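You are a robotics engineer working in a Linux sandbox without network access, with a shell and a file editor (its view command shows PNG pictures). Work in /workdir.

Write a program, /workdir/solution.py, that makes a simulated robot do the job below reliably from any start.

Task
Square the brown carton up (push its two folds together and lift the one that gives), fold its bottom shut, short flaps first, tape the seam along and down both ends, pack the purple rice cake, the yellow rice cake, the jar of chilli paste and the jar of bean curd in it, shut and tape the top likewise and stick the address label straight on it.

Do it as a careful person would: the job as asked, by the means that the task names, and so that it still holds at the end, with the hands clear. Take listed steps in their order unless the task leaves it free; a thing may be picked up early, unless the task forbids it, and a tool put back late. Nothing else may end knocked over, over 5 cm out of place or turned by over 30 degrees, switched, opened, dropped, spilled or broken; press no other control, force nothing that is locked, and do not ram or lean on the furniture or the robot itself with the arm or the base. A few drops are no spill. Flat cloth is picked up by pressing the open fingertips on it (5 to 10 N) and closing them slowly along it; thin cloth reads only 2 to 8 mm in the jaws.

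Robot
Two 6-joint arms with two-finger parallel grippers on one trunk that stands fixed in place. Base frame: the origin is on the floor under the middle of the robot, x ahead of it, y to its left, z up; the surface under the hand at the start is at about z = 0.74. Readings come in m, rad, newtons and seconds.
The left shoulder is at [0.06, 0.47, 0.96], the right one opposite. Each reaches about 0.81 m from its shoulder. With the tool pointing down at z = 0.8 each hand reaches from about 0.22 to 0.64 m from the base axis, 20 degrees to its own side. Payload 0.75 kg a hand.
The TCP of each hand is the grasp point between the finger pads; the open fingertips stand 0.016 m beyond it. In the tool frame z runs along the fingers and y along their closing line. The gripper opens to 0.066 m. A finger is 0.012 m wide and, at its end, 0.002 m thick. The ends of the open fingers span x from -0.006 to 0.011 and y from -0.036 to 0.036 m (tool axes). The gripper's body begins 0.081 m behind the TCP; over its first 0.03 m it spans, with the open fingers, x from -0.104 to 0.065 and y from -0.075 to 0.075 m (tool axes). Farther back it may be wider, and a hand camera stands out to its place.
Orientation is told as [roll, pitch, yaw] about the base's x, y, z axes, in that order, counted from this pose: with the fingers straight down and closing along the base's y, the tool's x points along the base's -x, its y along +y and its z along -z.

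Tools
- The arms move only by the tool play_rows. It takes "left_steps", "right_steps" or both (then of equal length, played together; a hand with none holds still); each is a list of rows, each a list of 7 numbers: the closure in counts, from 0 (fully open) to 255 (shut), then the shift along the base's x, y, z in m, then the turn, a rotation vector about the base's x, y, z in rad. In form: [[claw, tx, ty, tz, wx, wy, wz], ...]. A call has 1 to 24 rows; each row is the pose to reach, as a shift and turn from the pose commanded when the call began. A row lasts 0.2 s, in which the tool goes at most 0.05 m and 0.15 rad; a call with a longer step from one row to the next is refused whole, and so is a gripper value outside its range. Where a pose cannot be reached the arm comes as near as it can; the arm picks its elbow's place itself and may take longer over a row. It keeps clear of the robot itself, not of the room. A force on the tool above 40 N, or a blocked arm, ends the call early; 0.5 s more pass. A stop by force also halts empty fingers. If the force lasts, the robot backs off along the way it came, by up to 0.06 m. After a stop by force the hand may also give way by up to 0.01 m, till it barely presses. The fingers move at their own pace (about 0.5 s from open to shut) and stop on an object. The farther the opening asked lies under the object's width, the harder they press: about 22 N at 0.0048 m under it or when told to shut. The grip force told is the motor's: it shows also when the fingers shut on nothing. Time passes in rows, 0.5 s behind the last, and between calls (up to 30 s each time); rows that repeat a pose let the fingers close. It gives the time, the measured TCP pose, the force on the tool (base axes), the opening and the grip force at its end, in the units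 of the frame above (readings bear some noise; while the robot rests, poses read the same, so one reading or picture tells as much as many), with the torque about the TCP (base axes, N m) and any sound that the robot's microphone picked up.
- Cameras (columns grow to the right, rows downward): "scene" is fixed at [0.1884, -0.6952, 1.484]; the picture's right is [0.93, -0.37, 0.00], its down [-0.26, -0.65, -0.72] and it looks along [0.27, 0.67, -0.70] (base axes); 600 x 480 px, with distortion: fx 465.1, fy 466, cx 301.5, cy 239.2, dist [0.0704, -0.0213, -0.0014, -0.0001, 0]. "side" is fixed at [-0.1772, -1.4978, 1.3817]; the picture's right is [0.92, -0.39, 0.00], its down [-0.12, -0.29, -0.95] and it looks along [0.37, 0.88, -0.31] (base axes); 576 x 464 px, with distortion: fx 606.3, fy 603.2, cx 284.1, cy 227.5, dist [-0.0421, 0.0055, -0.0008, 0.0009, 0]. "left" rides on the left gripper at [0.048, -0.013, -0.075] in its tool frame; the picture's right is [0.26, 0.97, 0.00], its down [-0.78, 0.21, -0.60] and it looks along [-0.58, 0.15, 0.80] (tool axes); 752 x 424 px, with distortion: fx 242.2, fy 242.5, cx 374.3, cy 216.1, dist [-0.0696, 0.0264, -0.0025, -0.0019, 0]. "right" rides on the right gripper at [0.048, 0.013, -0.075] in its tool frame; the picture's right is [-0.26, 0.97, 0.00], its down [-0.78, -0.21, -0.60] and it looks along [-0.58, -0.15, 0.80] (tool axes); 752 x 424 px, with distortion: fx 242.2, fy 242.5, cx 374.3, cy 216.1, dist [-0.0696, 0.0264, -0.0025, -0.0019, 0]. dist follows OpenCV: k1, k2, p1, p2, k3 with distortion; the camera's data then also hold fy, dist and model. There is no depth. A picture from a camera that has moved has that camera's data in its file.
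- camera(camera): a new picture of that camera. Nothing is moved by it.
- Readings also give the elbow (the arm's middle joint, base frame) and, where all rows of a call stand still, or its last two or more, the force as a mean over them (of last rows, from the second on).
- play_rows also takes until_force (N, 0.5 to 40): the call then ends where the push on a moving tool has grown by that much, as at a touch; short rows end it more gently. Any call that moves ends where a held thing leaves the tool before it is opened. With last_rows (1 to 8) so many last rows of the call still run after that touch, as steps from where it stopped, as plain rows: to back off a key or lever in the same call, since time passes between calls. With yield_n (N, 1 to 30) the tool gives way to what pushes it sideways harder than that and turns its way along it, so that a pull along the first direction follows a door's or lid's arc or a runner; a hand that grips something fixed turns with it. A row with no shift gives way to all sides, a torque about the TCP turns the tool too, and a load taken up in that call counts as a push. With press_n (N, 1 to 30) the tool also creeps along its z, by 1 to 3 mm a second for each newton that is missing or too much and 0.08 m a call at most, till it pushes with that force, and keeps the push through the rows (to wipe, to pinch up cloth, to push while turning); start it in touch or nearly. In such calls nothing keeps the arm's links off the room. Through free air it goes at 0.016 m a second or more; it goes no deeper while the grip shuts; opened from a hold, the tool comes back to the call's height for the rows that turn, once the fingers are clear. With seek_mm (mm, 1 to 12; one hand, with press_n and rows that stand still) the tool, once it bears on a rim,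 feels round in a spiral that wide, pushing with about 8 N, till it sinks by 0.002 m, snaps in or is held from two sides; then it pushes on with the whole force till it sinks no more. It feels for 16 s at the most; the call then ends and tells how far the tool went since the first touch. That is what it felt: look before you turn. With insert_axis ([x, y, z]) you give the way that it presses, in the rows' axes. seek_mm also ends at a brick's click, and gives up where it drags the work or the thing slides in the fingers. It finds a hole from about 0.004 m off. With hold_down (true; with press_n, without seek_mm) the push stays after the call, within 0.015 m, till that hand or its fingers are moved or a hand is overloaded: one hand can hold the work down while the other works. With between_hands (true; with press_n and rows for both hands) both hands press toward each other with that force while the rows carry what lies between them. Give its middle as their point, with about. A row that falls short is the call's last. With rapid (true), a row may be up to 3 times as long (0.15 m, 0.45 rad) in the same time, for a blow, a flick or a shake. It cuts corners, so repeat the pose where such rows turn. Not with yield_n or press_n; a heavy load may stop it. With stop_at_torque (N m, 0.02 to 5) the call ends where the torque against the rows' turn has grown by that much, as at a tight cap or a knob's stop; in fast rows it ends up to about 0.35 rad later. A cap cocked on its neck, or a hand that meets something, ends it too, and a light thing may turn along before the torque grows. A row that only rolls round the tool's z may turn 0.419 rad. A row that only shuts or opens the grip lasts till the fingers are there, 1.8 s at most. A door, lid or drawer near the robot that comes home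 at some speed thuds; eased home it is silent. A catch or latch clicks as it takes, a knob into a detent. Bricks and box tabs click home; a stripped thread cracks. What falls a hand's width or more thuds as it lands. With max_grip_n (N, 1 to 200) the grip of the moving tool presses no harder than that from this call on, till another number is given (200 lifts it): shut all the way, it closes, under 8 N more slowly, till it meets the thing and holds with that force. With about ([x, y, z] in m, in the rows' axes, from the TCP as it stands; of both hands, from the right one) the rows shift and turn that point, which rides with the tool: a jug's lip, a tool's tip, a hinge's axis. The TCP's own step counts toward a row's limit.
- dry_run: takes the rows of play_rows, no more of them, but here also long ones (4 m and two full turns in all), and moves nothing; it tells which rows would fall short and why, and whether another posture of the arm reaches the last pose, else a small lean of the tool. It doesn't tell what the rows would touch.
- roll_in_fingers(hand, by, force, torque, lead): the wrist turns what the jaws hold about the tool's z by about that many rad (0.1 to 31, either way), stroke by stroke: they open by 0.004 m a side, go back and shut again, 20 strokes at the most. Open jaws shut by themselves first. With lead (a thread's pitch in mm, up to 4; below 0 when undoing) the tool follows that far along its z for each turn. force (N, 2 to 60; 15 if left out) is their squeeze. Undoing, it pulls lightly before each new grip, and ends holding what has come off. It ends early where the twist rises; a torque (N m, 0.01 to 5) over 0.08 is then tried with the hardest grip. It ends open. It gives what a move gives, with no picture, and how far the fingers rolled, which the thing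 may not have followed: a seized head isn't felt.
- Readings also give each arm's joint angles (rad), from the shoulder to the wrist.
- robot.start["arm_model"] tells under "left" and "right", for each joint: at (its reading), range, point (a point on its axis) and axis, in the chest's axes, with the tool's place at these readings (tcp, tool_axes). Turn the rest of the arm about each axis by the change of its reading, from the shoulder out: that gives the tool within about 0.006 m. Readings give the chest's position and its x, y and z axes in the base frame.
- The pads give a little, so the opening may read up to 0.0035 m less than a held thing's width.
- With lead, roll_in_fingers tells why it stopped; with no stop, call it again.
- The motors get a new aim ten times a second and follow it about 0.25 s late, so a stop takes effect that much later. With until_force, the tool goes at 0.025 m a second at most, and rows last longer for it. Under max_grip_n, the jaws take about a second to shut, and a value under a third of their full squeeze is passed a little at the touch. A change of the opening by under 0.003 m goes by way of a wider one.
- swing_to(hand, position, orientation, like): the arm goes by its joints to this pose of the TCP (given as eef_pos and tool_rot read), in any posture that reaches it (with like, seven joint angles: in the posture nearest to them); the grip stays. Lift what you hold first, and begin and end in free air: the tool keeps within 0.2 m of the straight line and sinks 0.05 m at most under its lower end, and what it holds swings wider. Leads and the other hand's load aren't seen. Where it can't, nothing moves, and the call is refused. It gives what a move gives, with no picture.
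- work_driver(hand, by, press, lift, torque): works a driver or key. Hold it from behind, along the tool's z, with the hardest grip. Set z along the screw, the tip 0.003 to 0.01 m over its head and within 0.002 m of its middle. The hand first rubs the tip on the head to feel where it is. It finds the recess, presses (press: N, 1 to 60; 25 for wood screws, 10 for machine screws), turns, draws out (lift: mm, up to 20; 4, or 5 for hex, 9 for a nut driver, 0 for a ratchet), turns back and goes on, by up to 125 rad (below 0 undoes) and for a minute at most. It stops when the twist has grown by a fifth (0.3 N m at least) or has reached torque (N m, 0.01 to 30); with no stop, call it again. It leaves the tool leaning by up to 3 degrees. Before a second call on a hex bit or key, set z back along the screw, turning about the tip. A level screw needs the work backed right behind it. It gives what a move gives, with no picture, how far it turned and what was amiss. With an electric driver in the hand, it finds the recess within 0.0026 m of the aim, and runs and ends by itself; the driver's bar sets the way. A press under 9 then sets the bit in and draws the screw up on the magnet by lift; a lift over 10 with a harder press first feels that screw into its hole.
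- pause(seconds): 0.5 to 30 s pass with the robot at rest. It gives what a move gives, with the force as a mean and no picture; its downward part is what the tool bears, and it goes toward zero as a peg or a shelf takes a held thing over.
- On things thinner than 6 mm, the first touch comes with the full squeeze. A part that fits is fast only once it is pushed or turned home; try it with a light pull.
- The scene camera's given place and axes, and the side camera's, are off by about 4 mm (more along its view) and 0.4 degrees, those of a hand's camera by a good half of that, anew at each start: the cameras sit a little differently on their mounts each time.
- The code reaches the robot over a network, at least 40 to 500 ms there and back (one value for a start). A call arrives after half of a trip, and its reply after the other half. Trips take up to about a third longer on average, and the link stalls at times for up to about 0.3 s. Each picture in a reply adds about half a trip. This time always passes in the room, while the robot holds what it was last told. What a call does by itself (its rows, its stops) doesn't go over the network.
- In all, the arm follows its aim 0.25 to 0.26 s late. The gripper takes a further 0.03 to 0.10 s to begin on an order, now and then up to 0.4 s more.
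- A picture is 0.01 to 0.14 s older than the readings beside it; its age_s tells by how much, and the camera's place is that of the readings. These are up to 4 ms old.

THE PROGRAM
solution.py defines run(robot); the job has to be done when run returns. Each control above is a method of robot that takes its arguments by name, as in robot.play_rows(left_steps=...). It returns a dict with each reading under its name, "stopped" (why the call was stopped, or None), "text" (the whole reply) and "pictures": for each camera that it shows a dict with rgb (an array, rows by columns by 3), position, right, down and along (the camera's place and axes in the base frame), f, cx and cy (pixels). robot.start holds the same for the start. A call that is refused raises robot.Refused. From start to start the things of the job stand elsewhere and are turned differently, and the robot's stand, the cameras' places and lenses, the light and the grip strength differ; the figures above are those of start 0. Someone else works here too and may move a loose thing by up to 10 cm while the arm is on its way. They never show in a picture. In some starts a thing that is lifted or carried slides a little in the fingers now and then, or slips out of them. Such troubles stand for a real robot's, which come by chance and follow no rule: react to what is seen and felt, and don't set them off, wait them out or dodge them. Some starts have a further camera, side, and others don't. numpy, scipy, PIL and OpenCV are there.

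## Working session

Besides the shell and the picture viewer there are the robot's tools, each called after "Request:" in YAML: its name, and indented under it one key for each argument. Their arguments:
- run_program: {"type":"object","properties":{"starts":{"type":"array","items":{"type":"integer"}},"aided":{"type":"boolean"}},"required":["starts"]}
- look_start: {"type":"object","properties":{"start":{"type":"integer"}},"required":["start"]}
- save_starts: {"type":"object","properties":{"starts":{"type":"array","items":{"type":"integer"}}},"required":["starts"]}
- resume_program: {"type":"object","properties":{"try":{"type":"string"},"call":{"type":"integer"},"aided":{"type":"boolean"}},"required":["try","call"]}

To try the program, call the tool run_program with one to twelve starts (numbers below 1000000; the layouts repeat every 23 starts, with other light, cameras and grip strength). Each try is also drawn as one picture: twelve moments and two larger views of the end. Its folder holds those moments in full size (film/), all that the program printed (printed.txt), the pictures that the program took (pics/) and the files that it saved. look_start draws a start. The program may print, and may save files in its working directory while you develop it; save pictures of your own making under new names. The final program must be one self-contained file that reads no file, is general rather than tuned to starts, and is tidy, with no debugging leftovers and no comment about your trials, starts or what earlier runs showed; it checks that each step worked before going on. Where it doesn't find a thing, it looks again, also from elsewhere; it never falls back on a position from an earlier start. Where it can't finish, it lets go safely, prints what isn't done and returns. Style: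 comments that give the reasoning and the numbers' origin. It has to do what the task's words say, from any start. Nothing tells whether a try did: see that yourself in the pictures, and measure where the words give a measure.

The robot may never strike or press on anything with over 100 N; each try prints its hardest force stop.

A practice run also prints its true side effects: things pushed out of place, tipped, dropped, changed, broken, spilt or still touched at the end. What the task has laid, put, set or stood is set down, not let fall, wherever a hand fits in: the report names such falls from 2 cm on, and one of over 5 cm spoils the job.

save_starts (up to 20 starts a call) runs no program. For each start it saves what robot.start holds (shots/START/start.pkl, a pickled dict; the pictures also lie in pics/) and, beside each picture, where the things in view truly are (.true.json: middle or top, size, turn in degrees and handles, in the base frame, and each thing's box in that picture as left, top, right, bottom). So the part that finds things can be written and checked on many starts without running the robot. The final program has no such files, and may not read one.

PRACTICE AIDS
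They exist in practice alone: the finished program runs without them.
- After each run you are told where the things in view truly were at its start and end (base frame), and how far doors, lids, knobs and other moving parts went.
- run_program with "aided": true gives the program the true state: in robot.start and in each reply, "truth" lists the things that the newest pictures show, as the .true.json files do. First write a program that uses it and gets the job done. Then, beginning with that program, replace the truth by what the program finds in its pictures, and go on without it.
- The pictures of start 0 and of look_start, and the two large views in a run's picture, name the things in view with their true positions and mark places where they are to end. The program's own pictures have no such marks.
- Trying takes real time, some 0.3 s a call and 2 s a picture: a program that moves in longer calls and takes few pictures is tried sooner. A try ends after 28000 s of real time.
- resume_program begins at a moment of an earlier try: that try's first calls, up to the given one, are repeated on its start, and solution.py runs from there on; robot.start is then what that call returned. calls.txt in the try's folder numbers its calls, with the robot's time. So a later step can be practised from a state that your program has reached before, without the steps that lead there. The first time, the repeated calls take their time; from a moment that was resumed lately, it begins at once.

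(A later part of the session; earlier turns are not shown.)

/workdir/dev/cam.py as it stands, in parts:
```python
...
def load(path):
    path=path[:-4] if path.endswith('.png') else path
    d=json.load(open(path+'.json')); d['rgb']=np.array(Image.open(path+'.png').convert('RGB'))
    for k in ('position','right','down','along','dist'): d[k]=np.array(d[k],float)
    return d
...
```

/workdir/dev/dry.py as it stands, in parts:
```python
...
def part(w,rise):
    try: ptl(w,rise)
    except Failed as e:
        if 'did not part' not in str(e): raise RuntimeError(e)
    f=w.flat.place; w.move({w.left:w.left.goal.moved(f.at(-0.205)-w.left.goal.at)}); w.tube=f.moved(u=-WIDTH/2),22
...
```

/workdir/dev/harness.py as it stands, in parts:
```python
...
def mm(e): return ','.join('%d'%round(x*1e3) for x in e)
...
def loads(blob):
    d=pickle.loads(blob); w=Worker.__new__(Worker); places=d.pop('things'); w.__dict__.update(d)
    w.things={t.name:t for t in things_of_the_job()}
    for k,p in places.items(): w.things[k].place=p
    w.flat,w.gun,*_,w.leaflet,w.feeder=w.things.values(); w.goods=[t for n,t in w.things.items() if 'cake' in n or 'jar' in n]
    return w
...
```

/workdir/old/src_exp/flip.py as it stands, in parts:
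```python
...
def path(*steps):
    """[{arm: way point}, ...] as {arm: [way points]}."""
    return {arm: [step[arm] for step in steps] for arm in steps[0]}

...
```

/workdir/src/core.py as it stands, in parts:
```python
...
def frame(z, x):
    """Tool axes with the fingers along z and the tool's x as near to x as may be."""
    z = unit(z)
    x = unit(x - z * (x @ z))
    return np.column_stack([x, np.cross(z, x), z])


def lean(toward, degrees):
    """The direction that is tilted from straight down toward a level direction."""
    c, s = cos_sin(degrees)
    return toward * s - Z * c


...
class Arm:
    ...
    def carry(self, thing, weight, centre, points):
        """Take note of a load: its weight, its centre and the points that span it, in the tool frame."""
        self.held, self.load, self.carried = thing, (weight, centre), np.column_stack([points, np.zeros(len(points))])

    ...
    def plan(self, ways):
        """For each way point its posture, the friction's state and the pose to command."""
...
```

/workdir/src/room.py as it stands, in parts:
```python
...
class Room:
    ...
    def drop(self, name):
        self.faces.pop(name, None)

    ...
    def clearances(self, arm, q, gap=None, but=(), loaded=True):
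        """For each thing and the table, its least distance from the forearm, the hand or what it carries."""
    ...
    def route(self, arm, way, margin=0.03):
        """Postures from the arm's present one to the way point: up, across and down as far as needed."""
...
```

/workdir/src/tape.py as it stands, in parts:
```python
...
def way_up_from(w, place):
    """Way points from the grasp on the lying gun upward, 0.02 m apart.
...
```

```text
truly, at the start (base frame, m): brown carton middle [0.484, -0.044, 0.742], turned -91.0 degrees; purple rice cake middle [0.392, 0.159, 0.758], turned -83.0 degrees; brown carton inside top [0.434, -0.043, 0.828], turned -91.0 degrees; yellow rice cake middle [0.404, 0.274, 0.758], turned 85.0 degrees; jar of chilli paste middle [0.506, 0.132, 0.769], turned 2.0 degrees; jar of bean curd middle [0.672, 0.121, 0.769], turned 78.0 degrees; address label middle [0.621, 0.283, 0.815], turned -104.0 degrees; brown carton front bottom flap middle [0.385, -0.042, 0.742], turned to 0.0 degrees (shut 90.0, open 0.0); brown carton left bottom flap middle [0.389, -0.007, 0.749], turned to 0.0 degrees (shut 90.0, open 0.0); brown carton back bottom flap middle [0.381, -0.212, 0.752], turned to 0.0 degrees (shut 90.0, open 0.0); brown carton right bottom flap middle [0.384, -0.247, 0.745], turned to -0.0 degrees (shut 90.0, open 0.0); brown carton left wall middle [0.484, -0.009, 0.749], turned to 2.0 degrees (shut 90.0, open 0.0); brown carton back wall middle [0.48, -0.214, 0.752], turned to 178.0 degrees (shut 90.0, open 0.0); brown carton right wall middle [0.479, -0.249, 0.745], turned to 2.0 degrees (shut 90.0, open 0.0); brown carton left top flap middle [0.579, -0.011, 0.749], turned to 0.0 degrees (shut 90.0, open 0.0); brown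 carton front top flap middle [0.582, -0.046, 0.742], turned to 0.0 degrees (shut 90.0, open 0.0)
truly, at the end (base frame, m): brown carton middle [0.337, -0.127, 0.881], turned -26.0 degrees; purple rice cake middle [0.422, 0.378, 0.758], turned -124.0 degrees; brown carton inside top [0.375, -0.049, 0.931], turned -26.0 degrees; yellow rice cake middle [0.404, 0.274, 0.758], turned 85.0 degrees; jar of chilli paste middle [0.506, 0.132, 0.769], turned 2.0 degrees; jar of bean curd middle [0.534, 0.428, 0.769], turned 56.0 degrees; address label middle [0.621, 0.283, 0.815], turned -104.0 degrees; brown carton left bottom flap middle [0.306, -0.017, 0.933], turned to 90.3 degrees (shut 90.0, open 0.0); brown carton front bottom flap middle [0.356, -0.088, 0.937], turned to 90.3 degrees (shut 90.0, open 0.0); brown carton back bottom flap middle [0.4, -0.012, 0.937], turned to 90.0 degrees (shut 90.0, open 0.0); brown carton left wall middle [0.268, 0.003, 0.881], turned to 87.8 degrees (shut 90.0, open 0.0); brown carton right bottom flap middle [0.449, -0.083, 0.933], turned to 90.3 degrees (shut 90.0, open 0.0); brown carton back wall middle [0.419, 0.027, 0.881], turned to 92.2 degrees (shut 90.0, open 0.0); brown carton right wall middle [0.487, -0.103, 0.881], turned to 87.8 degrees (shut 90.0, open 0.0); brown carton left top flap middle [0.269, 0.003, 0.787], turned to 0.3 degrees (shut 90.0, open 0.0); brown carton front top flap middle [0.337, -0.127, 0.783], turned to -1.0 degrees (shut 90.0, open 0.0)
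truly, parts that move: brown carton front bottom flap turns from 90 (shut) to 0 (open) degrees: 0 at the start, -57.3 to 90.3 on the way, 90.3 at the end; brown carton left bottom flap turns from 90 (shut) to 0 (open) degrees: 0 at the start, 0 to 150 on the way, 90.3 at the end; brown carton back bottom flap turns from 90 (shut) to 0 (open) degrees: 0 at the start, -27.6 to 90.3 on the way, 90 at the end; brown carton right bottom flap turns from 90 (shut) to 0 (open) degrees: -0 at the start, -0 to 146.2 on the way, 90.3 at the end; brown carton left wall turns from 90 (shut) to 0 (open) degrees: 2 at the start, 2 to 135 on the way, 87.8 at the end; brown carton back wall turns from 90 (shut) to 0 (open) degrees: 178 at the start, 45 to 178 on the way, 92.2 at the end; brown carton right wall turns from 90 (shut) to 0 (open) degrees: 2 at the start, 2 to 135 on the way, 87.8 at the end; brown carton left top flap turns from 90 (shut) to 0 (open) degrees: 0 at the start, 0 to 0.4 on the way, 0.3 at the end
survey@7   17 find purple rice cake [ 0.39  0.17 12.12] err 1,12,5 118/0.98
  34 find jar of bean curd [0.68 0.14 5.06] err 10,19,0 70/1.00
clear@28 square@96  178 ! stand_on_its_top:261 stopped in row 10 (left hand): the held thing left the tool; the commanded pose is now the measured one
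stand@114 bottom@226  420 find tape gun [ 0.59 -0.49 25.78] err 13,5,-1 107/0.84
 580 (put_gun_back:70) the right hand lost what it held
 580 FAILED in tape1  tape:277 tape:70
 581 ! let_go:14 stopped in row 1 (right hand): the held thing left the tool; the commanded pose is now the measured one
 609 find tape gun NOT FOUND [ 0.683 -0.463 85.   ]
 624 find tape gun NOT FOUND [ 0.686 -0.464 87.   ]
 631 find tape gun [ 0.69 -0.44 71.02] err 6,26,-16 142/0.52
 638 find tape gun NOT FOUND [ 0.69  -0.465 86.   ]
 645 find tape gun NOT FOUND [ 0.689 -0.466 86.   ]
 649 find tape gun NOT FOUND None
 666 find tape gun NOT FOUND [ 0.714 -0.493 63.   ]
 671 find tape gun [ 0.73 -0.48 61.3 ] err 14,11,-2 107/0.91
 671 (way_up_from:24) the gun lies out of reach
 671 FAILED in tape1  tape:275 tape:42 tape:24
 687 (way_up_from:24) the gun lies out of reach
 687 FAILED in tape1  tape:275 tape:36 tape:24
```

```bash
cd /workdir && mkdir -p old/src_088 && cp src/*.py old/src_088/ && cat dev/tr.sh dev/slips.py; python3 dev/slips.py 2>&1 | tail -30; for s in 41 43 51; do echo == $s; grep -n -B6 -A3 "right hand lost" runs/088_start$s/trace.txt | cut -c1-170 | head -24; done
```

```text
#!/bin/bash
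# tr.sh RUN_START pattern
grep -E "$2" /workdir/runs/${1/_/_start}/trace.txt | cut -c1-${3:-200}
import glob,re,sys
n=0
for d in sorted(glob.glob('/workdir/runs/0[78]*_start*')):
    try: L=open(d+'/trace.txt').read().split('\n')
    except: continue
    picks=sum(' pick:12' in l for l in L); guns=sum('take_gun' in l and 'w22' in l for l in L)
    s=[l[:110] for k,l in enumerate(L) if k>2 and 'left the tool' in L[k-2]]
    if s: print(d[-11:],picks,*s,sep='\n   ')
    n+=picks
print(n)
   1020 (take_gun:56) a hand met something on its way
084_start30
   9
    948 #476 put_in:17 l p402.5,439.6,816.3 e0,0,0 F0,0,1 w0
085_start48
   7
    604 #366 put_in:17 l p435.7,402.7,814.4 e0,0,0 F2,0,-2 w0
085_start53
   10
   1049 #482 put_in:17 l p530.2,394.2,919.2 e0,0,0 F3,0,0 w0
   1167 #535 put_in:17 l p569.5,201.4,957.9 e0,0,0 F2,0,1 w0
088_start36
   10
    190 #103 stand_on_its_top:263 r p374.5,-218.4,1014.3 e-1,0,2 F3,2,-1 w4
   1561 #881 stick_label:83 l p412.7,36.6,965.7 e6,1,6 F0,0,2 w0
   1670 #947 stick_label:83 l p413.0,34.6,966.8 e6,-1,7 F-1,1,0 w0
088_start41
   2
    554 #355 take_gun:59 r p563.7,-328.6,1152.4 e0,0,0 F2,0,2 w0
088_start43
   8
    968 #527 let_go:14 l p431.7,50.7,1065.8 e2,-4,11 F1,0,-2 w66
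088_start49
   4
     29 #15 set_aside:154 l p424.3,360.1,840.0 e0,0,0 F-2,1,2 w0
088_start51
   4
    179 #105 stand_on_its_top:263 r p355.8,-230.9,968.6 e1,-1,3 F3,0,-1 w4
    584 #337 let_go:14 l p436.1,20.2,1155.1 e-1,0,20 F-3,2,-3 w66
306
== 41
304- 537 #349 take_gun:47 r p451.4,-538.7,770.5 e2,-4,1 F-2,0,1 w60
305- 542 #350 take_gun:48 r p453.7,-537.6,770.3 e4,-3,1 F-1,1,3 w22
306- 544 #351 take_gun:56 r p462.4,-527.9,828.8 e1,-1,0 F2,-2,-6 w22
307- 545 #352 take_gun:57 r p462.7,-528.0,830.2 e1,-1,1 F1,-2,-5 w22
308- 546 #353 take_gun:58 r p485.1,-516.1,871.2 e2,-3,2 F0,0,-6 w22
309- 554 ! take_gun:59 stopped in row 15 (right hand): the held thing left the tool; the commanded pose is now the measured one
310: 554 (take_gun:59) the right hand lost what it held
311- 554 #355 take_gun:59 r p563.7,-328.6,1152.4 e0,0,0 F2,0,2 w0
312- 554 FAILED in tape1  tape:275 tape:59
313- 554  l p301.5,50.9,1151.3 e0,0,0 F0,0,0 w66 | r p563.7,-328.6,1152.4 e0,0,0 F2,0,2 w0
== 43
463- 941 #515 lay_near_wall:219 r p271.3,50.3,801.5 e1,-2,4 F-7,2,-2 w24
464- 944    true lay_near_wall:220 ('-142,7,-52', array([ 2., -1.]), 29) w24.1 ('350,-90,797', 90) 
465- 944 #517 lay_near_wall:220 r p270.9,57.7,806.4 e0,5,7 F-7,9,-1 w24
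466- 947 #518 lay_near_wall:221 r p248.4,64.0,898.0 e-1,-1,-7 F0,0,-6 w22
467- 949 #519 draw_tape:238 r p225.3,-93.1,953.6 e1,1,-1 F0,4,-3 w22 | l p428.8,18.8,933.9 e0,0,-4 F0,0,-1 w66
468- 954 #520 put_gun_back:69 r p559.9,-316.3,1134.2 e2,-1,-6 F6,0,-3 w22
469: 964 (put_gun_back:70) the right hand lost what it held
470- 964 #522 put_gun_back:70 r p526.8,-422.8,873.0 e2,0,4 F1,0,1 w0
471- 964 FAILED in tape2  tape:277 tape:70
472- 964  l p430.4,18.3,938.8 e2,0,1 F1,-1,-1 w66 | r p526.8,-422.8,873.0 e2,0,4 F1,0,1 w0
== 51
295- 561 #326 lay_near_wall:219 r p273.3,4.6,880.4 e-2,-6,-5 F-8,5,-2 w23
296- 564    true lay_near_wall:220 ('-140,2,-50', array([-1.,  1.]), 27) w23.7 ('337,-144,881', 90) 
297- 564 #328 lay_near_wall:220 r p273.9,14.9,894.7 e-2,4,7 F-9,6,3 w24
298- 568 #329 lay_near_wall:221 r p250.6,22.1,983.0 e-3,0,-4 F0,-5,-7 w23
299- 570 #330 draw_tape:238 r p234.9,-139.1,1036.0 e-5,1,-1 F-1,2,-2 w23 | l p438.5,-15.3,1014.2 e1,1,-6 F0,0,-2 w66
300- 574 #331 put_gun_back:69 r p557.4,-317.4,1133.9 e0,-2,-6 F6,1,-2 w22
301: 580 (put_gun_back:70) the right hand lost what it held
302- 580 #332 put_gun_back:70 r p602.4,-388.1,1028.4 e0,2,2 F0,0,0 w0
303- 580 FAILED in tape1  tape:277 tape:70
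304- 580  l p439.5,-15.0,1019.1 e2,1,-1 F1,-1,-2 w66 | r p602.4,-388.1,1028.4 e0,2,2 F0,0,0 w0
```

```bash
cd /workdir && grep -h "right hand lost" runs/0[678]*/trace.txt -c | awk '{s+=$1} END {print s}'; grep "right hand lost\|take_gun.*left the tool\|put_gun_back.*left the" runs/0[678]*/trace.txt | cut -c1-150; echo; grep -h "put_gun_back:69\|put_gun_back:70" runs/088*/trace.txt | cut -c1-100; echo takes; grep -h "take_gun:5[0-9] r.* w2" runs/08*/trace.txt | grep -c "p5[56].*,11[0-9][0-9]\."; grep -n "^522\|^521\|^520\|^523" runs/088_start43/calls.txt | cut -c1-300
```

```text
12
runs/072_start1/trace.txt: 420 (lay_far_wall:141) the right hand lost what it held
runs/072_start4/trace.txt: 909 ! take_gun:56 stopped in row 8 (right hand): the held thing left the tool; the commanded pose is now the measured one
runs/072_start4/trace.txt: 909 (take_gun:56) the right hand lost what it held
runs/073_start2/trace.txt: 378 ! take_gun:56 stopped in row 8 (right hand): the held thing left the tool; the commanded pose is now the measured one
runs/073_start2/trace.txt: 378 (take_gun:56) the right hand lost what it held
runs/073_start9/trace.txt: 311 ! take_gun:56 stopped in row 10 (right hand): the held thing left the tool; the commanded pose is now the measured one
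runs/073_start9/trace.txt: 311 (take_gun:56) the right hand lost what it held
runs/076_start1/trace.txt: 526 ! put_gun_back:69 stopped in row 3 (right hand): the held thing left the tool; the commanded pose is now the measured o
runs/076_start1/trace.txt: 526 (put_gun_back:69) the right hand lost what it held
runs/080_start17/trace.txt: 432 ! take_gun:56 stopped in row 10 (right hand): the held thing left the tool; the commanded pose is now the measured one
runs/080_start17/trace.txt: 432 (take_gun:56) the right hand lost what it held
runs/080_start17/trace.txt: 483 ! take_gun:56 stopped in row 10 (right hand): the held thing left the tool; the commanded pose is now the measured one
runs/080_start17/trace.txt: 483 (take_gun:56) the right hand lost what it held
runs/080_start21/trace.txt: 361 ! take_gun:58 stopped in row 18 (right hand): the held thing left the tool; the commanded pose is now the measured one
runs/080_start21/trace.txt: 361 (take_gun:58) the right hand lost what it held
runs/084_start27/trace.txt:1020 ! take_gun:56 stopped in row 6 (right hand): the held thing left the tool; the commanded pose is now the measured one
runs/084_start27/trace.txt:1023 (let_go:14) the right hand lost what it held
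runs/088_start41/trace.txt: 554 ! take_gun:59 stopped in row 15 (right hand): the held thing left the tool; the commanded pose is now the measured one
runs/088_start41/trace.txt: 554 (take_gun:59) the right hand lost what it held
runs/088_start43/trace.txt: 964 (put_gun_back:70) the right hand lost what it held
runs/088_start51/trace.txt: 580 (put_gun_back:70) the right hand lost what it held

 465 #269 put_gun_back:69 r p557.8,-314.8,1135.2 e0,1,-5 F6,1,-2 w22
 475 #271 put_gun_back:70 r p443.0,-422.9,866.7 e-3,0,-2 F1,0,-2 w22
 722 #414 put_gun_back:69 r p556.5,-315.1,1135.0 e-1,0,-5 F6,1,-2 w22
 730 #416 put_gun_back:70 r p444.1,-421.8,867.4 e-2,1,-2 F2,0,-6 w22
1284 #717 put_gun_back:69 r p555.8,-317.1,1138.3 e-2,-2,-1 F-4,0,-6 w22
1293 #719 put_gun_back:70 r p444.4,-422.9,866.1 e-1,0,-3 F2,0,-7 w22
1504 #854 put_gun_back:69 r p555.4,-316.5,1139.4 e-2,-1,0 F-5,-1,-6 w22
1512 #856 put_gun_back:70 r p444.5,-423.7,866.3 e-1,-1,-3 F1,-1,-6 w22
 602 #364 put_gun_back:69 r p558.4,-315.8,1134.8 e1,0,-5 F5,1,-2 w22
 612 #366 put_gun_back:70 r p436.4,-483.5,867.6 e-1,1,-1 F1,0,-3 w22
1055 #615 put_gun_back:69 r p556.4,-317.3,1140.2 e-1,-2,0 F-4,-1,-6 w22
1064 #617 put_gun_back:70 r p436.7,-484.8,869.2 e-1,0,0 F2,0,-7 w22
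 486 #274 put_gun_back:69 r p559.3,-316.4,1133.2 e2,-1,-7 F5,0,-2 w22
 495 #276 put_gun_back:70 r p523.8,-424.1,867.1 e-1,-1,-2 F1,0,-2 w22
 954 #520 put_gun_back:69 r p559.9,-316.3,1134.2 e2,-1,-6 F6,0,-3 w22
 964 (put_gun_back:70) the right hand lost what it held
 964 #522 put_gun_back:70 r p526.8,-422.8,873.0 e2,0,4 F1,0,1 w0
 593 #340 put_gun_back:69 r p559.3,-316.3,1134.9 e2,-1,-5 F5,0,-3 w22
 602 #342 put_gun_back:70 r p445.7,-493.6,867.3 e-1,1,-2 F2,0,-6 w22
1084 #593 put_gun_back:69 r p557.4,-316.7,1140.3 e0,-1,1 F-4,0,-6 w22
1094 #595 put_gun_back:70 r p445.8,-494.6,868.0 e-1,0,-1 F2,0,-5 w22
 671 #395 put_gun_back:69 r p558.4,-315.5,1134.2 e1,0,-6 F6,-1,-3 w22
 681 #397 put_gun_back:70 r p425.4,-434.6,868.0 e-2,-2,-1 F1,0,-3 w22
 550 #335 put_gun_back:69 r p561.4,-312.7,1137.1 e4,3,-3 F5,1,-2 w22
 560 #337 put_gun_back:70 r p470.0,-421.1,869.2 e0,2,0 F1,0,-4 w22
 667 #342 put_gun_back:69 r p560.1,-314.9,1136.7 e3,0,-3 F6,-1,-2 w22
 677 #344 put_gun_back:70 r p442.9,-450.5,868.5 e0,1,0 F1,0,-2 w22
1215 #607 put_gun_back:69 r p557.3,-317.0,1139.3 e0,-2,0 F-4,-1,-6 w22
1224 #609 put_gun_back:70 r p442.3,-451.6,869.0 e0,0,0 F2,-1,-6 w22
1463 #744 put_gun_back:69 r p557.8,-316.8,1138.8 e0,-1,-1 F-4,0,-6 w22
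1472 #746 put_gun_back:70 r p443.1,-450.5,869.8 e0,1,1 F1,0,-6 w22
 574 #331 put_gun_back:69 r p557.4,-317.4,1133.9 e0,-2,-6 F6,1,-2 w22
 580 (put_gun_back:70) the right hand lost what it held
 580 #332 put_gun_back:70 r p602.4,-388.1,1028.4 e0,2,2 F0,0,0 w0
 770 #358 put_gun_back:69 r p560.5,-315.7,1135.8 e3,0,-4 F5,1,-3 w22
 780 #360 put_gun_back:70 r p469.7,-506.7,870.0 e1,1,1 F1,1,-4 w22
takes
81
520:520 954.2 s play_rows
521:521 959.0 s play_rows
522:522 963.7 s play_rows
523:523 963.9 s camera
```

View /workdir/runs/088_start43/film.png

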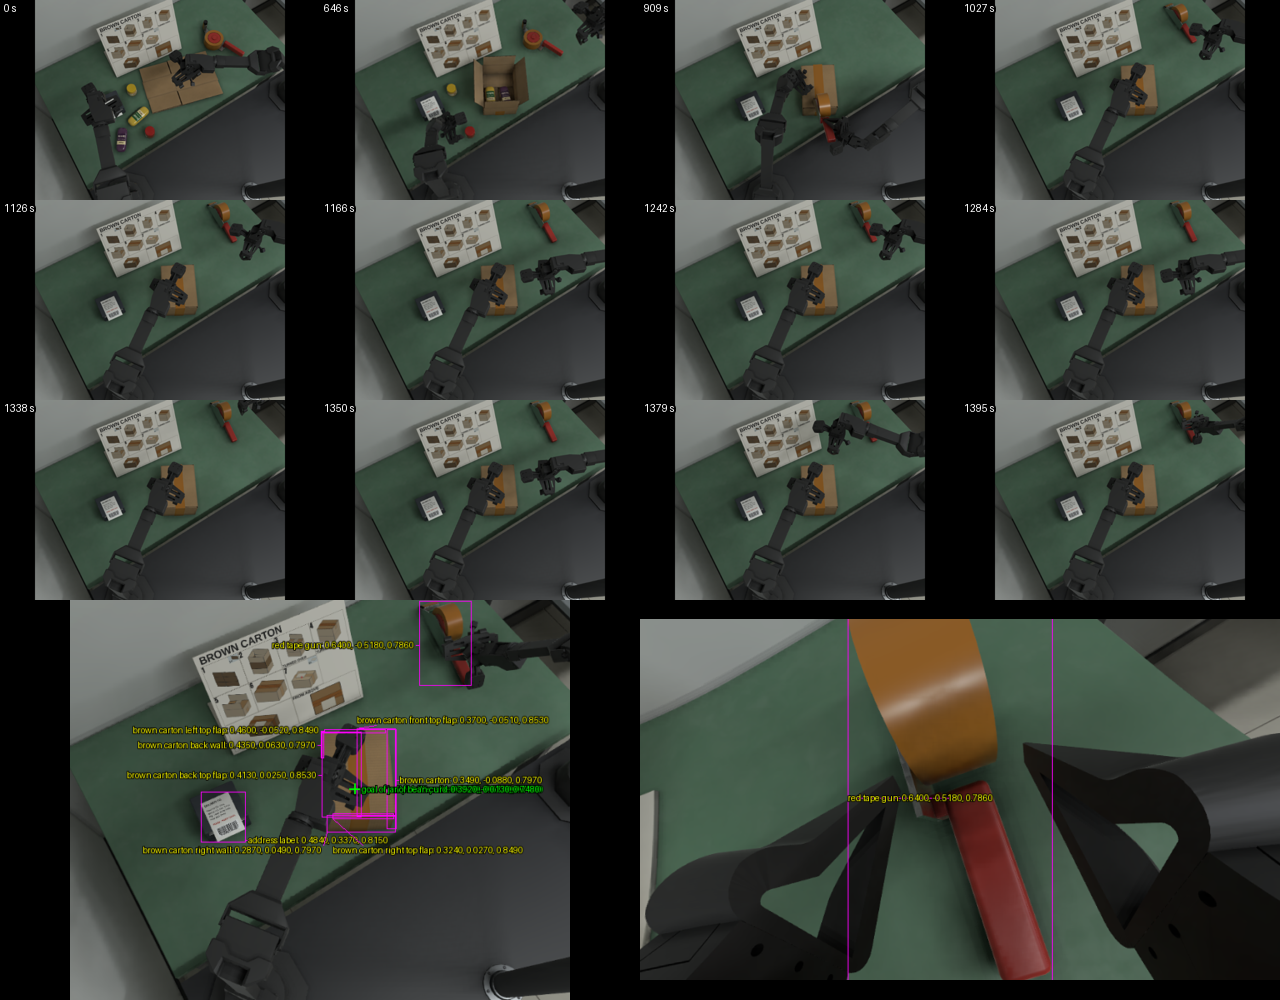

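```bash
cd /workdir && cat > /tmp/g.py <<'E'
import sys,pickle; sys.path[:0]=['/workdir/dev','/workdir/src']
from harness import *
from job import *
for run,stage in (('088_start43','top'),('088_start51','bottom'),('088_start41','bottom'),('088_start42','bottom')):
    marks=pickle.load(open('/workdir/runs/%s/marks.pkl'%run,'rb')); w=loads(marks[stage][1]); r=w.right
    place=w.plan.gun or w.gun.place; print(run,place.values,w.leaflet.place.values)
    ways=way_up_from(w,place); in_hand=frame(lean(X,HELD_LEAN),X)
    points=np.vstack([part[::5] for part in GUN[1:]]); r.carry(w.gun,4.5,(vec(0.035,-0.01,0)-GRIP_ON_GUN)@in_hand,(points-GRIP_ON_GUN)@in_hand); w.room.drop(w.gun.name)
    r.q_goal=np.radians([5,15,65,35,75,-35]); r.gap=0.022
    qs=w.room.route(r,ways[-1]); print(np.degrees(qs).round())
    for a,b in zip(qs,qs[1:]):
        if np.abs(a-b).max()<1e-6: continue
        for q in np.linspace(a,b,11):
            p,R,_,_=r.fk(q); G=R@in_hand.T; c=w.room.clearances(r,q); names=list(w.room.faces)+['table']
            print('  p',mm(p),'g in gun',(-Z@G).round(2),'nose',mm(p+G@(ROLLER-GRIP_ON_GUN)),names[c.argmin()],round(c.min()*1e3))
E
python3 /tmp/g.py
```

```text
088_start43 [ 0.53  -0.404 14.708] [0.822 0.016 0.   ]
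[[  5.  15.  65.  35.  75. -35.]
 [  5.  15.  65.  35.  75. -35.]
 [  0.  18. 133. 158.  35.  12.]
 [  0.  18. 133. 158.  35.  12.]]
  p 557,-315,1140 g in gun [0.97 0.25 0.08] nose 514,-247,963 carton 95
  p 555,-291,1124 g in gun [0.86 0.5  0.12] nose 496,-180,976 carton 77
  p 556,-276,1112 g in gun [0.69 0.72 0.1 ] nose 491,-128,1004 carton 72
  p 560,-269,1100 g in gun [0.47 0.88 0.03] nose 502,-94,1039 carton 89
  p 568,-271,1086 g in gun [ 0.23  0.97 -0.11] nose 531,-81,1074 carton 94
  p 576,-283,1066 g in gun [ 0.    0.96 -0.28] nose 575,-91,1097 carton 106
  p 583,-302,1040 g in gun [-0.18  0.86 -0.48] nose 626,-123,1102 carton 113
  p 584,-328,1005 g in gun [-0.29  0.69 -0.67] nose 676,-176,1084 carton 117
  p 577,-359,964 g in gun [-0.33  0.46 -0.83] nose 714,-245,1041 slab 135
  p 557,-391,917 g in gun [-0.27  0.22 -0.94] nose 730,-324,976 slab 115
  p 524,-423,869 g in gun [-0.14 -0.   -0.99] nose 716,-407,896 slab 99
088_start51 [ 0.585 -0.473 25.569] [ 0.77  -0.068  4.   ]
[[  5.  15.  65.  35.  75. -35.]
 [  5.  15.  65.  35.  75. -35.]
 [-15.  28. 114. 112.  38.  41.]
 [-15.  28. 114. 112.  38.  41.]]
  p 557,-315,1140 g in gun [0.97 0.25 0.08] nose 514,-247,963 carton 68
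  p 566,-315,1117 g in gun [0.88 0.46 0.07] nose 511,-210,963 carton 42
  p 575,-319,1095 g in gun [0.76 0.65 0.01] nose 518,-180,972 carton 31
  p 585,-327,1074 g in gun [ 0.59  0.8  -0.09] nose 537,-160,987 carton 35
  p 594,-340,1052 g in gun [ 0.41  0.88 -0.24] nose 567,-154,1002 carton 57
  p 603,-357,1028 g in gun [ 0.22  0.89 -0.4 ] nose 607,-164,1015 carton 92
  p 609,-379,1002 g in gun [ 0.05  0.82 -0.58] nose 651,-190,1019 carton 138
  p 611,-405,973 g in gun [-0.08  0.67 -0.74] nose 696,-234,1010 carton 157
  p 609,-433,941 g in gun [-0.16  0.47 -0.87] nose 735,-293,987 leaflet 139
  p 600,-463,906 g in gun [-0.18  0.24 -0.95] nose 762,-364,949 leaflet 102
  p 584,-493,869 g in gun [-0.14 -0.   -0.99] nose 769,-441,896 table 100
088_start41 [ 0.478 -0.488 29.944] [ 0.694 -0.14   4.   ]
[[  5.  15.  65.  35.  75. -35.]
 [  5.  15.  65.  35.  75. -35.]
 [-24.   3. 129.  85.  44.  60.]
 [-24.  16. 132. 102.  45.  36.]]
  p 557,-315,1140 g in gun [0.97 0.25 0.08] nose 514,-247,963 carton 68
  p 558,-330,1122 g in gun [0.9  0.44 0.04] nose 505,-228,965 carton 44
  p 557,-346,1105 g in gun [ 0.79  0.61 -0.04] nose 505,-212,974 carton 34
  p 555,-363,1088 g in gun [ 0.65  0.74 -0.16] nose 514,-202,987 carton 34
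  p 551,-382,1071 g in gun [ 0.5   0.81 -0.31] nose 532,-201,1002 carton 47
  p 546,-402,1053 g in gun [ 0.34  0.81 -0.47] nose 557,-212,1014 carton 73
  p 539,-423,1034 g in gun [ 0.19  0.75 -0.63] nose 587,-235,1022 carton 104
  p 529,-444,1015 g in gun [ 0.06  0.62 -0.78] nose 616,-271,1023 carton 111
  p 516,-466,994 g in gun [-0.03  0.44 -0.9 ] nose 641,-319,1014 carton 123
  p 499,-488,972 g in gun [-0.08  0.23 -0.97] nose 657,-377,994 carton 142
  p 478,-508,949 g in gun [-0.07  0.   -1.  ] nose 660,-441,963 slab 121
  p 478,-508,949 g in gun [-0.07  0.   -1.  ] nose 660,-441,963 slab 121
  p 478,-508,941 g in gun [-0.08 -0.   -1.  ] nose 660,-441,956 slab 122
  p 479,-508,933 g in gun [-0.08 -0.   -1.  ] nose 661,-440,948 slab 117
  p 479,-507,925 g in gun [-0.08 -0.   -1.  ] nose 661,-440,940 slab 109
  p 480,-507,918 g in gun [-0.08 -0.   -1.  ] nose 661,-439,933 slab 101
  p 480,-507,910 g in gun [-0.08 -0.01 -1.  ] nose 661,-439,925 slab 93
  p 480,-507,902 g in gun [-0.08 -0.   -1.  ] nose 661,-439,917 slab 92
  p 480,-507,893 g in gun [-0.08 -0.   -1.  ] nose 661,-440,909 slab 91
  p 479,-508,885 g in gun [-0.08 -0.   -1.  ] nose 661,-440,900 slab 91
  p 479,-508,877 g in gun [-0.08 -0.   -1.  ] nose 660,-441,892 slab 90
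  p 478,-508,869 g in gun [-0.07  0.   -1.  ] nose 660,-441,883 slab 89
088_start42 [ 0.435 -0.45   9.739] [ 0.826 -0.072  0.   ]
[[  5.  15.  65.  35.  75. -35.]
 [  5.  18.  53.  34.  83. -30.]
 [ -7.   4. 151. 152.  30.  14.]
 [ -7.   4. 151. 152.  30.  14.]]
  p 557,-315,1140 g in gun [0.97 0.25 0.08] nose 514,-247,963 carton 73
  p 558,-315,1144 g in gun [0.97 0.25 0.08] nose 514,-247,967 carton 73
  p 558,-315,1148 g in gun [0.97 0.25 0.08] nose 515,-247,971 carton 73
  p 558,-315,1152 g in gun [0.97 0.25 0.08] nose 515,-247,975 carton 73
  p 558,-315,1156 g in gun [0.97 0.25 0.08] nose 515,-247,979 carton 73
  p 558,-315,1160 g in gun [0.97 0.25 0.08] nose 515,-247,983 carton 73
  p 558,-315,1164 g in gun [0.97 0.25 0.08] nose 515,-247,987 carton 73
  p 558,-315,1168 g in gun [0.97 0.25 0.08] nose 515,-247,991 carton 73
  p 558,-315,1172 g in gun [0.97 0.25 0.08] nose 515,-247,995 carton 73
  p 558,-315,1176 g in gun [0.97 0.25 0.08] nose 514,-247,999 carton 73
  p 557,-315,1180 g in gun [0.97 0.25 0.08] nose 514,-247,1003 carton 73
  p 557,-315,1180 g in gun [0.97 0.25 0.08] nose 514,-247,1003 carton 73
  p 554,-297,1162 g in gun [0.86 0.49 0.12] nose 494,-187,1014 carton 38
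  p 552,-287,1149 g in gun [0.69 0.72 0.11] nose 486,-140,1040 carton 33
  p 553,-286,1135 g in gun [0.47 0.88 0.03] nose 495,-111,1074 carton 54
  p 556,-295,1118 g in gun [ 0.23  0.97 -0.1 ] nose 522,-104,1106 carton 55
  p 559,-313,1095 g in gun [ 0.01  0.96 -0.28] nose 563,-121,1125 carton 60
  p 558,-339,1063 g in gun [-0.17  0.86 -0.48] nose 610,-162,1123 carton 85
  p 548,-371,1022 g in gun [-0.27  0.68 -0.69] nose 651,-224,1095 carton 103
  p 524,-406,973 g in gun [-0.27  0.45 -0.85] nose 674,-301,1040 slab 113
  p 485,-439,921 g in gun [-0.18  0.21 -0.96] nose 667,-386,962 slab 84
  p 428,-468,869 g in gun [-0.01  0.   -1.  ] nose 622,-469,870 slab 53
```

```bash
cd /workdir && sed -n '/done stand/,/FAILED/p' runs/088_start37/trace.txt | cut -c1-190 | head -70
```

```text
 184 done stand
 188 #118 stand_back:280 l p407.5,-74.0,912.2 e-1,1,-5 F3,-4,3 w66 | r p409.1,-75.4,912.9 e1,0,-4 F-1,0,0 w66
 188 carton [ 0.408 -0.075] [-87.   3.   2.  -5.   1.  -1.] 551/0.93 true u1 v-8 yaw1 tilt90 bbf=1 bw=92 fbf=1 lbf=1 ltf=0 lw=88 rbf=-1 rtf=0 rw=88
 191 #122 drag_by_flap:83 r p326.3,-109.2,1059.6 e0,0,-1 F-4,-3,-2 w40
 192 #123 drag_by_flap:84 r p325.1,-110.5,997.0 e-1,-2,-4 F1,2,0 w40
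 193 #124 drag_by_flap:84 r p324.2,-108.9,998.2 e-1,0,-3 F-1,0,-1 w40
 194 #125 drag_by_flap:84 r p325.1,-109.2,1002.7 e-1,0,2 F-1,-1,-2 w40
 195 #126 drag_by_flap:85 r p326.6,-109.6,1004.4 e1,-1,3 F0,1,0 w2
 199 #127 drag_by_flap:86 r p380.5,-110.9,1005.5 e0,1,5 F-3,-3,0 w2
 200 #128 drag_by_flap:87 r p382.8,-111.9,1005.2 e2,0,4 F0,0,1 w40
 201 #129 drag_by_flap:88 r p382.3,-113.0,1066.3 e1,-1,5 F-3,-3,-2 w40
 205 #130 stand_back:280 l p396.4,-25.3,913.2 e-4,0,-4 F2,-4,2 w66 | r p400.4,-25.7,915.4 e0,-1,-2 F2,3,2 w66
 205 carton [ 0.418 -0.022] [-30.   7.   0.  -4.  -2.   1.] 581/0.89 true u-15 v-5 yaw1 tilt90 bbf=1 bw=98 fbf=-1 ftf=1 lbf=1 ltf=0 lw=82 rbf=-1 rw=82
 212 #134 drag_by_flap:83 r p398.9,-115.8,1062.2 e0,-1,1 F2,3,2 w40
 213 #135 drag_by_flap:84 r p401.6,-113.6,1000.4 e2,-1,-1 F3,2,2 w40
 214 #136 drag_by_flap:84 r p398.7,-111.9,1001.3 e-1,1,0 F-3,-4,-2 w40
 215 #137 drag_by_flap:85 r p397.8,-112.2,1001.7 e-2,1,1 F-3,-3,0 w2
 218 #138 drag_by_flap:86 r p380.4,-116.5,1002.0 e4,-2,1 F3,3,3 w2
 219 #139 drag_by_flap:87 r p377.0,-115.2,1000.8 e0,-1,0 F3,2,1 w40
 220 #140 drag_by_flap:88 r p374.8,-116.4,1059.8 e-1,0,-1 F-2,-4,-2 w40
 224 #141 stand_back:280 l p396.7,-24.5,914.2 e-3,0,-3 F0,-1,0 w66 | r p400.8,-25.0,915.3 e1,0,-2 F2,3,3 w66
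 224 carton [ 0.407 -0.021] [-33.   8.   1.  -4.  -2.   1.] 536/0.87 true u-15 v-4 yaw1 tilt90 bbf=1 bw=98 fbf=-1 ftf=1 lbf=1 ltf=0 lw=82 rbf=-1 rw=82
 231 #145 spread_long_flaps:113 l p409.0,54.4,1055.3 e0,-1,0 F-3,4,-3 w60 | r p335.8,-58.0,1054.1 e1,0,-2 F-2,-4,-2 w0
 231 #146 spread_long_flaps:114 l p408.2,57.8,1039.3 e-1,2,-1 F-1,-1,1 w60 | r p336.0,-57.3,1038.3 e1,1,-3 F3,5,2 w0
 237 #147 spread_long_flaps:115 l p431.4,97.7,973.8 e-17,-18,6 F-2,-6,5 w60 | r p299.2,-114.4,968.7 e1,1,1 F4,5,3 w0
 238 #148 spread_long_flaps:116 l p433.7,95.7,1042.5 e-1,1,0 F-3,4,-3 w60 | r p310.4,-93.6,1039.5 e-1,0,-3 F-3,-3,-2 w0
 244 #149 stand_back:280 l p409.2,-19.1,913.3 e2,2,-4 F1,-3,0 w66 | r p406.0,-20.7,918.2 e-1,1,1 F0,0,-2 w66
 244 carton [0.428 0.003] [-38.   2.  -0.  -3. -34. -12.] 559/0.94 true u-8 v-4 yaw1 tilt90 bbf=-10 bw=92 fbf=-33 ftf=-1 lbf=1 ltf=0 lw=88 rbf=-1 rw=88
 251 #153 drag_by_flap:83 r p353.8,-137.0,1039.3 e-1,0,0 F2,3,1 w40
 252 #154 drag_by_flap:84 r p374.2,-110.0,987.1 e-1,0,-3 F-2,-2,-1 w40
 252 #155 drag_by_flap:84 r p375.9,-108.9,989.5 e0,1,0 F-1,-2,0 w40
 254 #156 drag_by_flap:85 r p375.7,-109.9,988.6 e0,0,-1 F-3,-1,1 w3
 258 #157 drag_by_flap:86 r p270.5,-108.0,993.7 e2,1,4 F0,-2,1 w3
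 259 #158 drag_by_flap:87 r p270.1,-109.2,991.9 e2,0,2 F0,-2,-1 w40
 260 #159 drag_by_flap:88 r p233.2,-108.2,1040.8 e-1,1,2 F0,0,-1 w40
 262 #160 stand_back:280 l p392.1,-78.9,917.0 e2,1,0 F-3,3,-2 w66 | r p392.1,-82.5,917.9 e2,-2,1 F0,0,-2 w66
 262 carton [ 0.399 -0.077] [-95.   3.   1.  -3. -32. -13.] 568/0.93 true u1 v-9 yaw2 tilt90 bbf=-10 bw=92 fbf=-30 ftf=2 lbf=1 ltf=0 lw=88 rbf=-1 rw=88
 269 #164 bend_short_flaps:129 l p412.1,92.7,1041.2 e-1,-1,-2 F3,-2,2 w11 | r p385.0,-247.2,1040.0 e0,1,-3 F1,0,1 w10
 270 #165 bend_short_flaps:130 l p410.1,67.8,985.2 e-1,-1,-1 F1,0,0 w11 | r p387.7,-224.1,983.9 e0,-1,-2 F1,0,1 w10
 272 #166 bend_short_flaps:139 l p415.1,22.6,984.5 e9,8,-1 F-3,8,1 w10 | r p394.8,-176.3,980.8 e3,-7,-5 F-3,-7,0 w10
 273 #167 bend_short_flaps:139 l p431.4,14.4,949.6 e27,27,-6 F-2,13,0 w10 | r p408.9,-159.0,959.3 e15,-17,4 F-5,-15,10 w10
 275 #169 bend_short_flaps:144 l p422.2,8.6,957.3 e18,17,-7 F4,3,2 w10 | r p401.5,-154.2,967.2 e8,-8,3 F1,-4,4 w10
 277 #170 bend_short_flaps:145 l p406.1,-6.1,1040.7 e1,2,-4 F-3,3,-1 w11 | r p395.2,-149.0,1043.4 e2,-2,-1 F1,-1,-2 w10
 283 #172 stand_back:280 l p401.1,-78.6,918.9 e2,-1,2 F3,-2,0 w66 | r p401.2,-78.3,917.5 e2,-1,1 F0,-1,-1 w66
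 283 carton [ 0.386 -0.124] [-87.   9.  -1.  30. -32. -11.] 439/0.80 true u-11 v-11 yaw2 tilt90 bbf=-11 bw=100 fbf=-30 ftf=1 lbf=2 ltf=0 lw=80 rbf=32 rw=80
 298 #176 drag_by_flap:83 r p236.9,-163.3,1041.8 e0,-1,0 F0,3,1 w40
 299 #177 drag_by_flap:84 r p269.7,-162.5,991.0 e0,-2,0 F0,-1,1 w40
 300 #178 drag_by_flap:85 r p271.3,-162.1,989.8 e2,-1,-1 F1,0,4 w2
 302 #179 drag_by_flap:86 r p275.9,-120.1,990.2 e2,-1,-1 F0,-4,0 w2
 304 #180 drag_by_flap:87 r p273.6,-118.0,989.9 e0,1,-1 F0,-2,-1 w40
 305 #181 drag_by_flap:88 r p242.1,-120.9,1039.5 e0,0,-3 F0,-1,-2 w40
 307 #182 stand_back:280 l p391.9,-78.8,912.5 e2,1,-5 F2,-5,3 w66 | r p391.9,-80.8,917.1 e2,-1,0 F-1,0,-2 w66
 307 carton [ 0.388 -0.087] [-86.  15.   1.  32. -29. -10.] 490/0.85 true u-16 v-9 yaw1 tilt90 bbf=-10 bw=105 fbf=-29 ftf=1 lbf=2 ltf=0 lw=75 rbf=32 rw=75
 314 #186 bend_short_flaps:129 l p375.3,80.1,1042.8 e-2,-1,-2 F3,-3,0 w11 | r p398.3,-254.7,1043.2 e0,0,-2 F0,0,1 w10
 315 #187 bend_short_flaps:130 l p376.9,56.5,986.4 e-2,0,-1 F0,0,1 w11 | r p397.5,-230.4,985.6 e1,0,-2 F1,0,1 w10
 319 #188 bend_short_flaps:136 l p392.6,-16.6,973.1 e9,6,18 F-7,14,14 w9 | r p401.1,-211.9,933.3 e6,-2,1 F1,-5,7 w10
 320 #189 bend_short_flaps:137 l p378.0,55.2,984.0 e-1,-1,-3 F3,-2,-1 w8 | r p394.4,-229.6,985.8 e-2,0,-2 F0,0,-2 w10
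 322 #190 bend_short_flaps:139 l p379.1,3.5,985.3 e-3,-2,0 F-2,3,0 w8 | r p390.1,-174.9,982.5 e-3,4,-3 F-2,-1,0 w10
 323 #191 bend_short_flaps:139 l p398.4,-12.2,966.8 e15,10,11 F-4,10,9 w10 | r p407.9,-161.3,967.6 e16,-10,12 F-1,-8,13 w10
 325 #193 bend_short_flaps:144 l p389.3,-14.3,968.5 e6,3,4 F4,-2,3 w8 | r p395.8,-158.5,968.3 e4,-2,4 F2,0,3 w10
 327 #194 bend_short_flaps:145 l p387.2,-14.5,1035.7 e4,3,-9 F0,1,-1 w9 | r p392.3,-159.8,1044.4 e0,-3,0 F0,0,-2 w10
 334 #196 stand_back:280 l p388.5,-85.9,914.7 e1,1,-2 F1,-1,-1 w66 | r p389.6,-87.6,918.5 e2,-1,2 F1,0,0 w66
 334 (fit_carton:316) the carton does not look as it should
 334 carton fit FAILED [  0.388  -0.087 -86.42   14.719   0.829  31.722 -28.953 -10.404] {'name': 'brown carton', 'centre': [0.311, 0.159, 0.806], 'size': [0.24, 0.111, 0.004], 'yaw': -150.0
```

```bash
cd /workdir && sed -n '/done tape2/,$p' runs/088_start36/trace.txt | cut -c1-150 | grep -v "label None" | head -50; python3 dev/show.py 088_36 | tail -c 400
```

```text
1533 done tape2
1539 #872 take_label:36 l p527.7,332.4,817.0 e0,3,2 F-3,2,-1 w66
1539 find label feeder [0.54 0.33 9.81] err -4,6,1 196/0.87
1551 #875 take_label:42 l p467.5,317.0,866.8 e-1,3,1 F0,-1,2 w30
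1552 #876 take_label:43 l p472.7,315.8,818.8 e0,1,3 F-2,1,2 w30
1553 #877 take_label:43 l p473.4,314.8,816.0 e1,0,0 F-1,2,1 w30
1554 #878 take_label:44 l p498.5,320.5,814.7 e0,1,-1 F0,2,2 w30
1555 #879 take_label:45 l p501.6,320.4,818.8 e3,1,3 F-6,2,8 w2
1557 ! take_label:46 stopped in row 6 (left hand): the held thing left the tool; the commanded pose is now the measured one
1557 #880 take_label:46 l p471.9,316.5,851.5 e0,0,0 F-2,1,1 w0
1561 #881 stick_label:83 l p412.7,36.6,965.7 e6,1,6 F0,0,2 w0
1562 #882 stick_label:83 l p407.5,35.7,959.5 e0,0,0 F0,0,0 w0
1563 #883 stick_label:84 l p406.9,34.5,940.0 e0,-1,0 F1,0,1 w0
1565 #884 stick_label:87 r p416.1,16.2,898.0 e3,4,13 F-3,-3,-1 w66
1566 #885 stick_label:87 r p415.1,13.2,887.5 e2,1,3 F-2,-2,0 w66
1568 #888 stick_label:87 r p415.0,12.2,881.9 e2,0,-3 F4,5,1 w66
1570 #891 stick_label:87 r p415.2,10.9,884.1 e2,-1,0 F-5,-4,-2 w66
1570 (stick_label:95) the label is not in the fingers
1570 FAILED in label  label:95
1570  l p406.3,34.8,938.1 e-1,-1,-2 F0,-1,0 w0 | r p415.2,10.9,884.1 e2,-1,0 F-5,-4,-2 w66
1570 bbf=90 btf=90 bw=89 fbf=90 ftf=90 ltf=90 rbf=90 rtf=90 rw=91
1573 #897 let_go:14 l p392.9,41.7,942.5 e-1,-1,-1 F0,0,1 w30
1575 #898 let_go:14 l p356.5,67.4,1021.3 e1,-2,-1 F1,0,-2 w30
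1576 #899 let_go:14 r p410.0,-45.5,1003.3 e2,1,1 F-4,-3,-2 w66
1579 #900 let_go:14 r p409.1,-64.2,1116.7 e-1,-1,7 F-3,-2,-2 w66
1591 #903 take_label:36 l p536.8,322.7,814.6 e0,-3,0 F-2,1,0 w66
1591 find label feeder [0.53 0.32 4.27] err -4,3,1 208/0.89
1604 #906 take_label:42 l p461.5,311.9,865.0 e-1,-2,-1 F0,-1,2 w30
1605 #907 take_label:43 l p466.7,311.8,817.4 e1,-3,1 F-2,1,2 w30
1606 #908 take_label:43 l p465.7,313.7,812.5 e0,-1,-4 F0,0,-2 w30
1606 #909 take_label:43 l p467.8,313.7,819.9 e2,-1,4 F1,-2,-2 w30
1607 #910 take_label:43 l p465.6,317.5,816.5 e0,3,0 F0,0,1 w30
1608 #911 take_label:44 l p491.5,316.3,816.4 e0,0,0 F-1,1,2 w30
1610 #912 take_label:45 l p492.2,314.9,816.5 e0,-1,0 F-2,0,1 w0
1614 #913 take_label:46 l p452.0,314.0,975.8 e0,1,0 F1,0,-2 w0
1618 #914 stick_label:83 l p406.9,33.7,958.7 e0,-2,-1 F-2,2,1 w0
1618 #915 stick_label:84 l p405.9,33.2,939.4 e-1,-2,0 F0,0,1 w0
1619 #916 stick_label:84 l p406.8,35.7,937.4 e0,0,-2 F1,-1,-1 w0
1620 #917 stick_label:84 l p406.5,35.4,939.7 e0,0,0 F2,-3,-2 w0
1622 #918 stick_label:87 r p415.4,10.9,881.4 e2,-1,-3 F4,5,1 w66
1624 #921 stick_label:87 r p414.7,11.9,881.3 e1,0,-3 F4,4,0 w66
1626 #924 stick_label:87 r p415.7,10.9,884.2 e3,-1,0 F-4,-3,-2 w66
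1626 (stick_label:95) the label is not in the fingers
1626 FAILED in label  label:95
1626  l p406.6,36.1,940.6 e0,0,1 F1,-2,-1 w0 | r p415.7,10.9,884.2 e3,-1,0 F-4,-3,-2 w66
1626 bbf=90 btf=90 bw=89 fbf=90 ftf=90 ltf=90 rbf=90 rtf=90 rw=91
1629 #930 let_go:14 l p395.0,44.9,947.6 e1,1,1 F2,-2,-1 w30
1631 #931 let_go:14 l p357.0,70.5,1024.9 e2,0,1 F1,0,-1 w30
1632 #932 let_go:14 r p409.5,-46.3,1003.0 e1,-1,0 F-3,-3,-1 w66
1634 #933 let_go:14 r p411.9,-61.2,1112.1 e2,1,2 F3,2,1 w66
767r 769s 770l 771r 772s 773l 774r 780s 781l 782r 785r 787r 790r 810s 811l 814s 815l 820s 822s 828s 830s 835s 837s 838s 839l 843s 845s 846s 847l 852s 855s 864s 866s 868s 877s 879s 883s 885s 889s 891s 902s 903l 904r 906s 907l 908r 909s 910l 911r 913l 926s 927r 929s 930r 932s 933r 934s 935l 936r 944l 959s 960r 962s 963r 965s 966r 967s 968l 969r 977l 995s 996r 998s 999r 1001s 1002r 1003s 1004l 1005r
```

```bash
cd /workdir && python3 dev/show.py 088_36 913 944 977 930 -c 2 -s 0.9; cp pics/t.png pics/t1.png; python3 dev/show.py 088_37 | tail -c 300; python3 dev/show.py 088_37 m18:m6 -c 3 -s 0.6
```

```text
(764, 1354, 3)
006r 007s 010l 023s 024l 026l 047s 048l 049r 051s 052l 053r 088s 089l 090r 121s 122l 123r 137s 138l 139r 141s 142l 143r 154s 155l 156r 166s 167l 168r 175s 176l 177r 187s 188l 189r 200s 201l 202r 211s 212l 213r 226s 227l 228r 229s 230l 231r 237s 238l 239r 240s 241l 242r 248s 249l 250r 251s 252l 253r
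(1152, 1353, 3)
```

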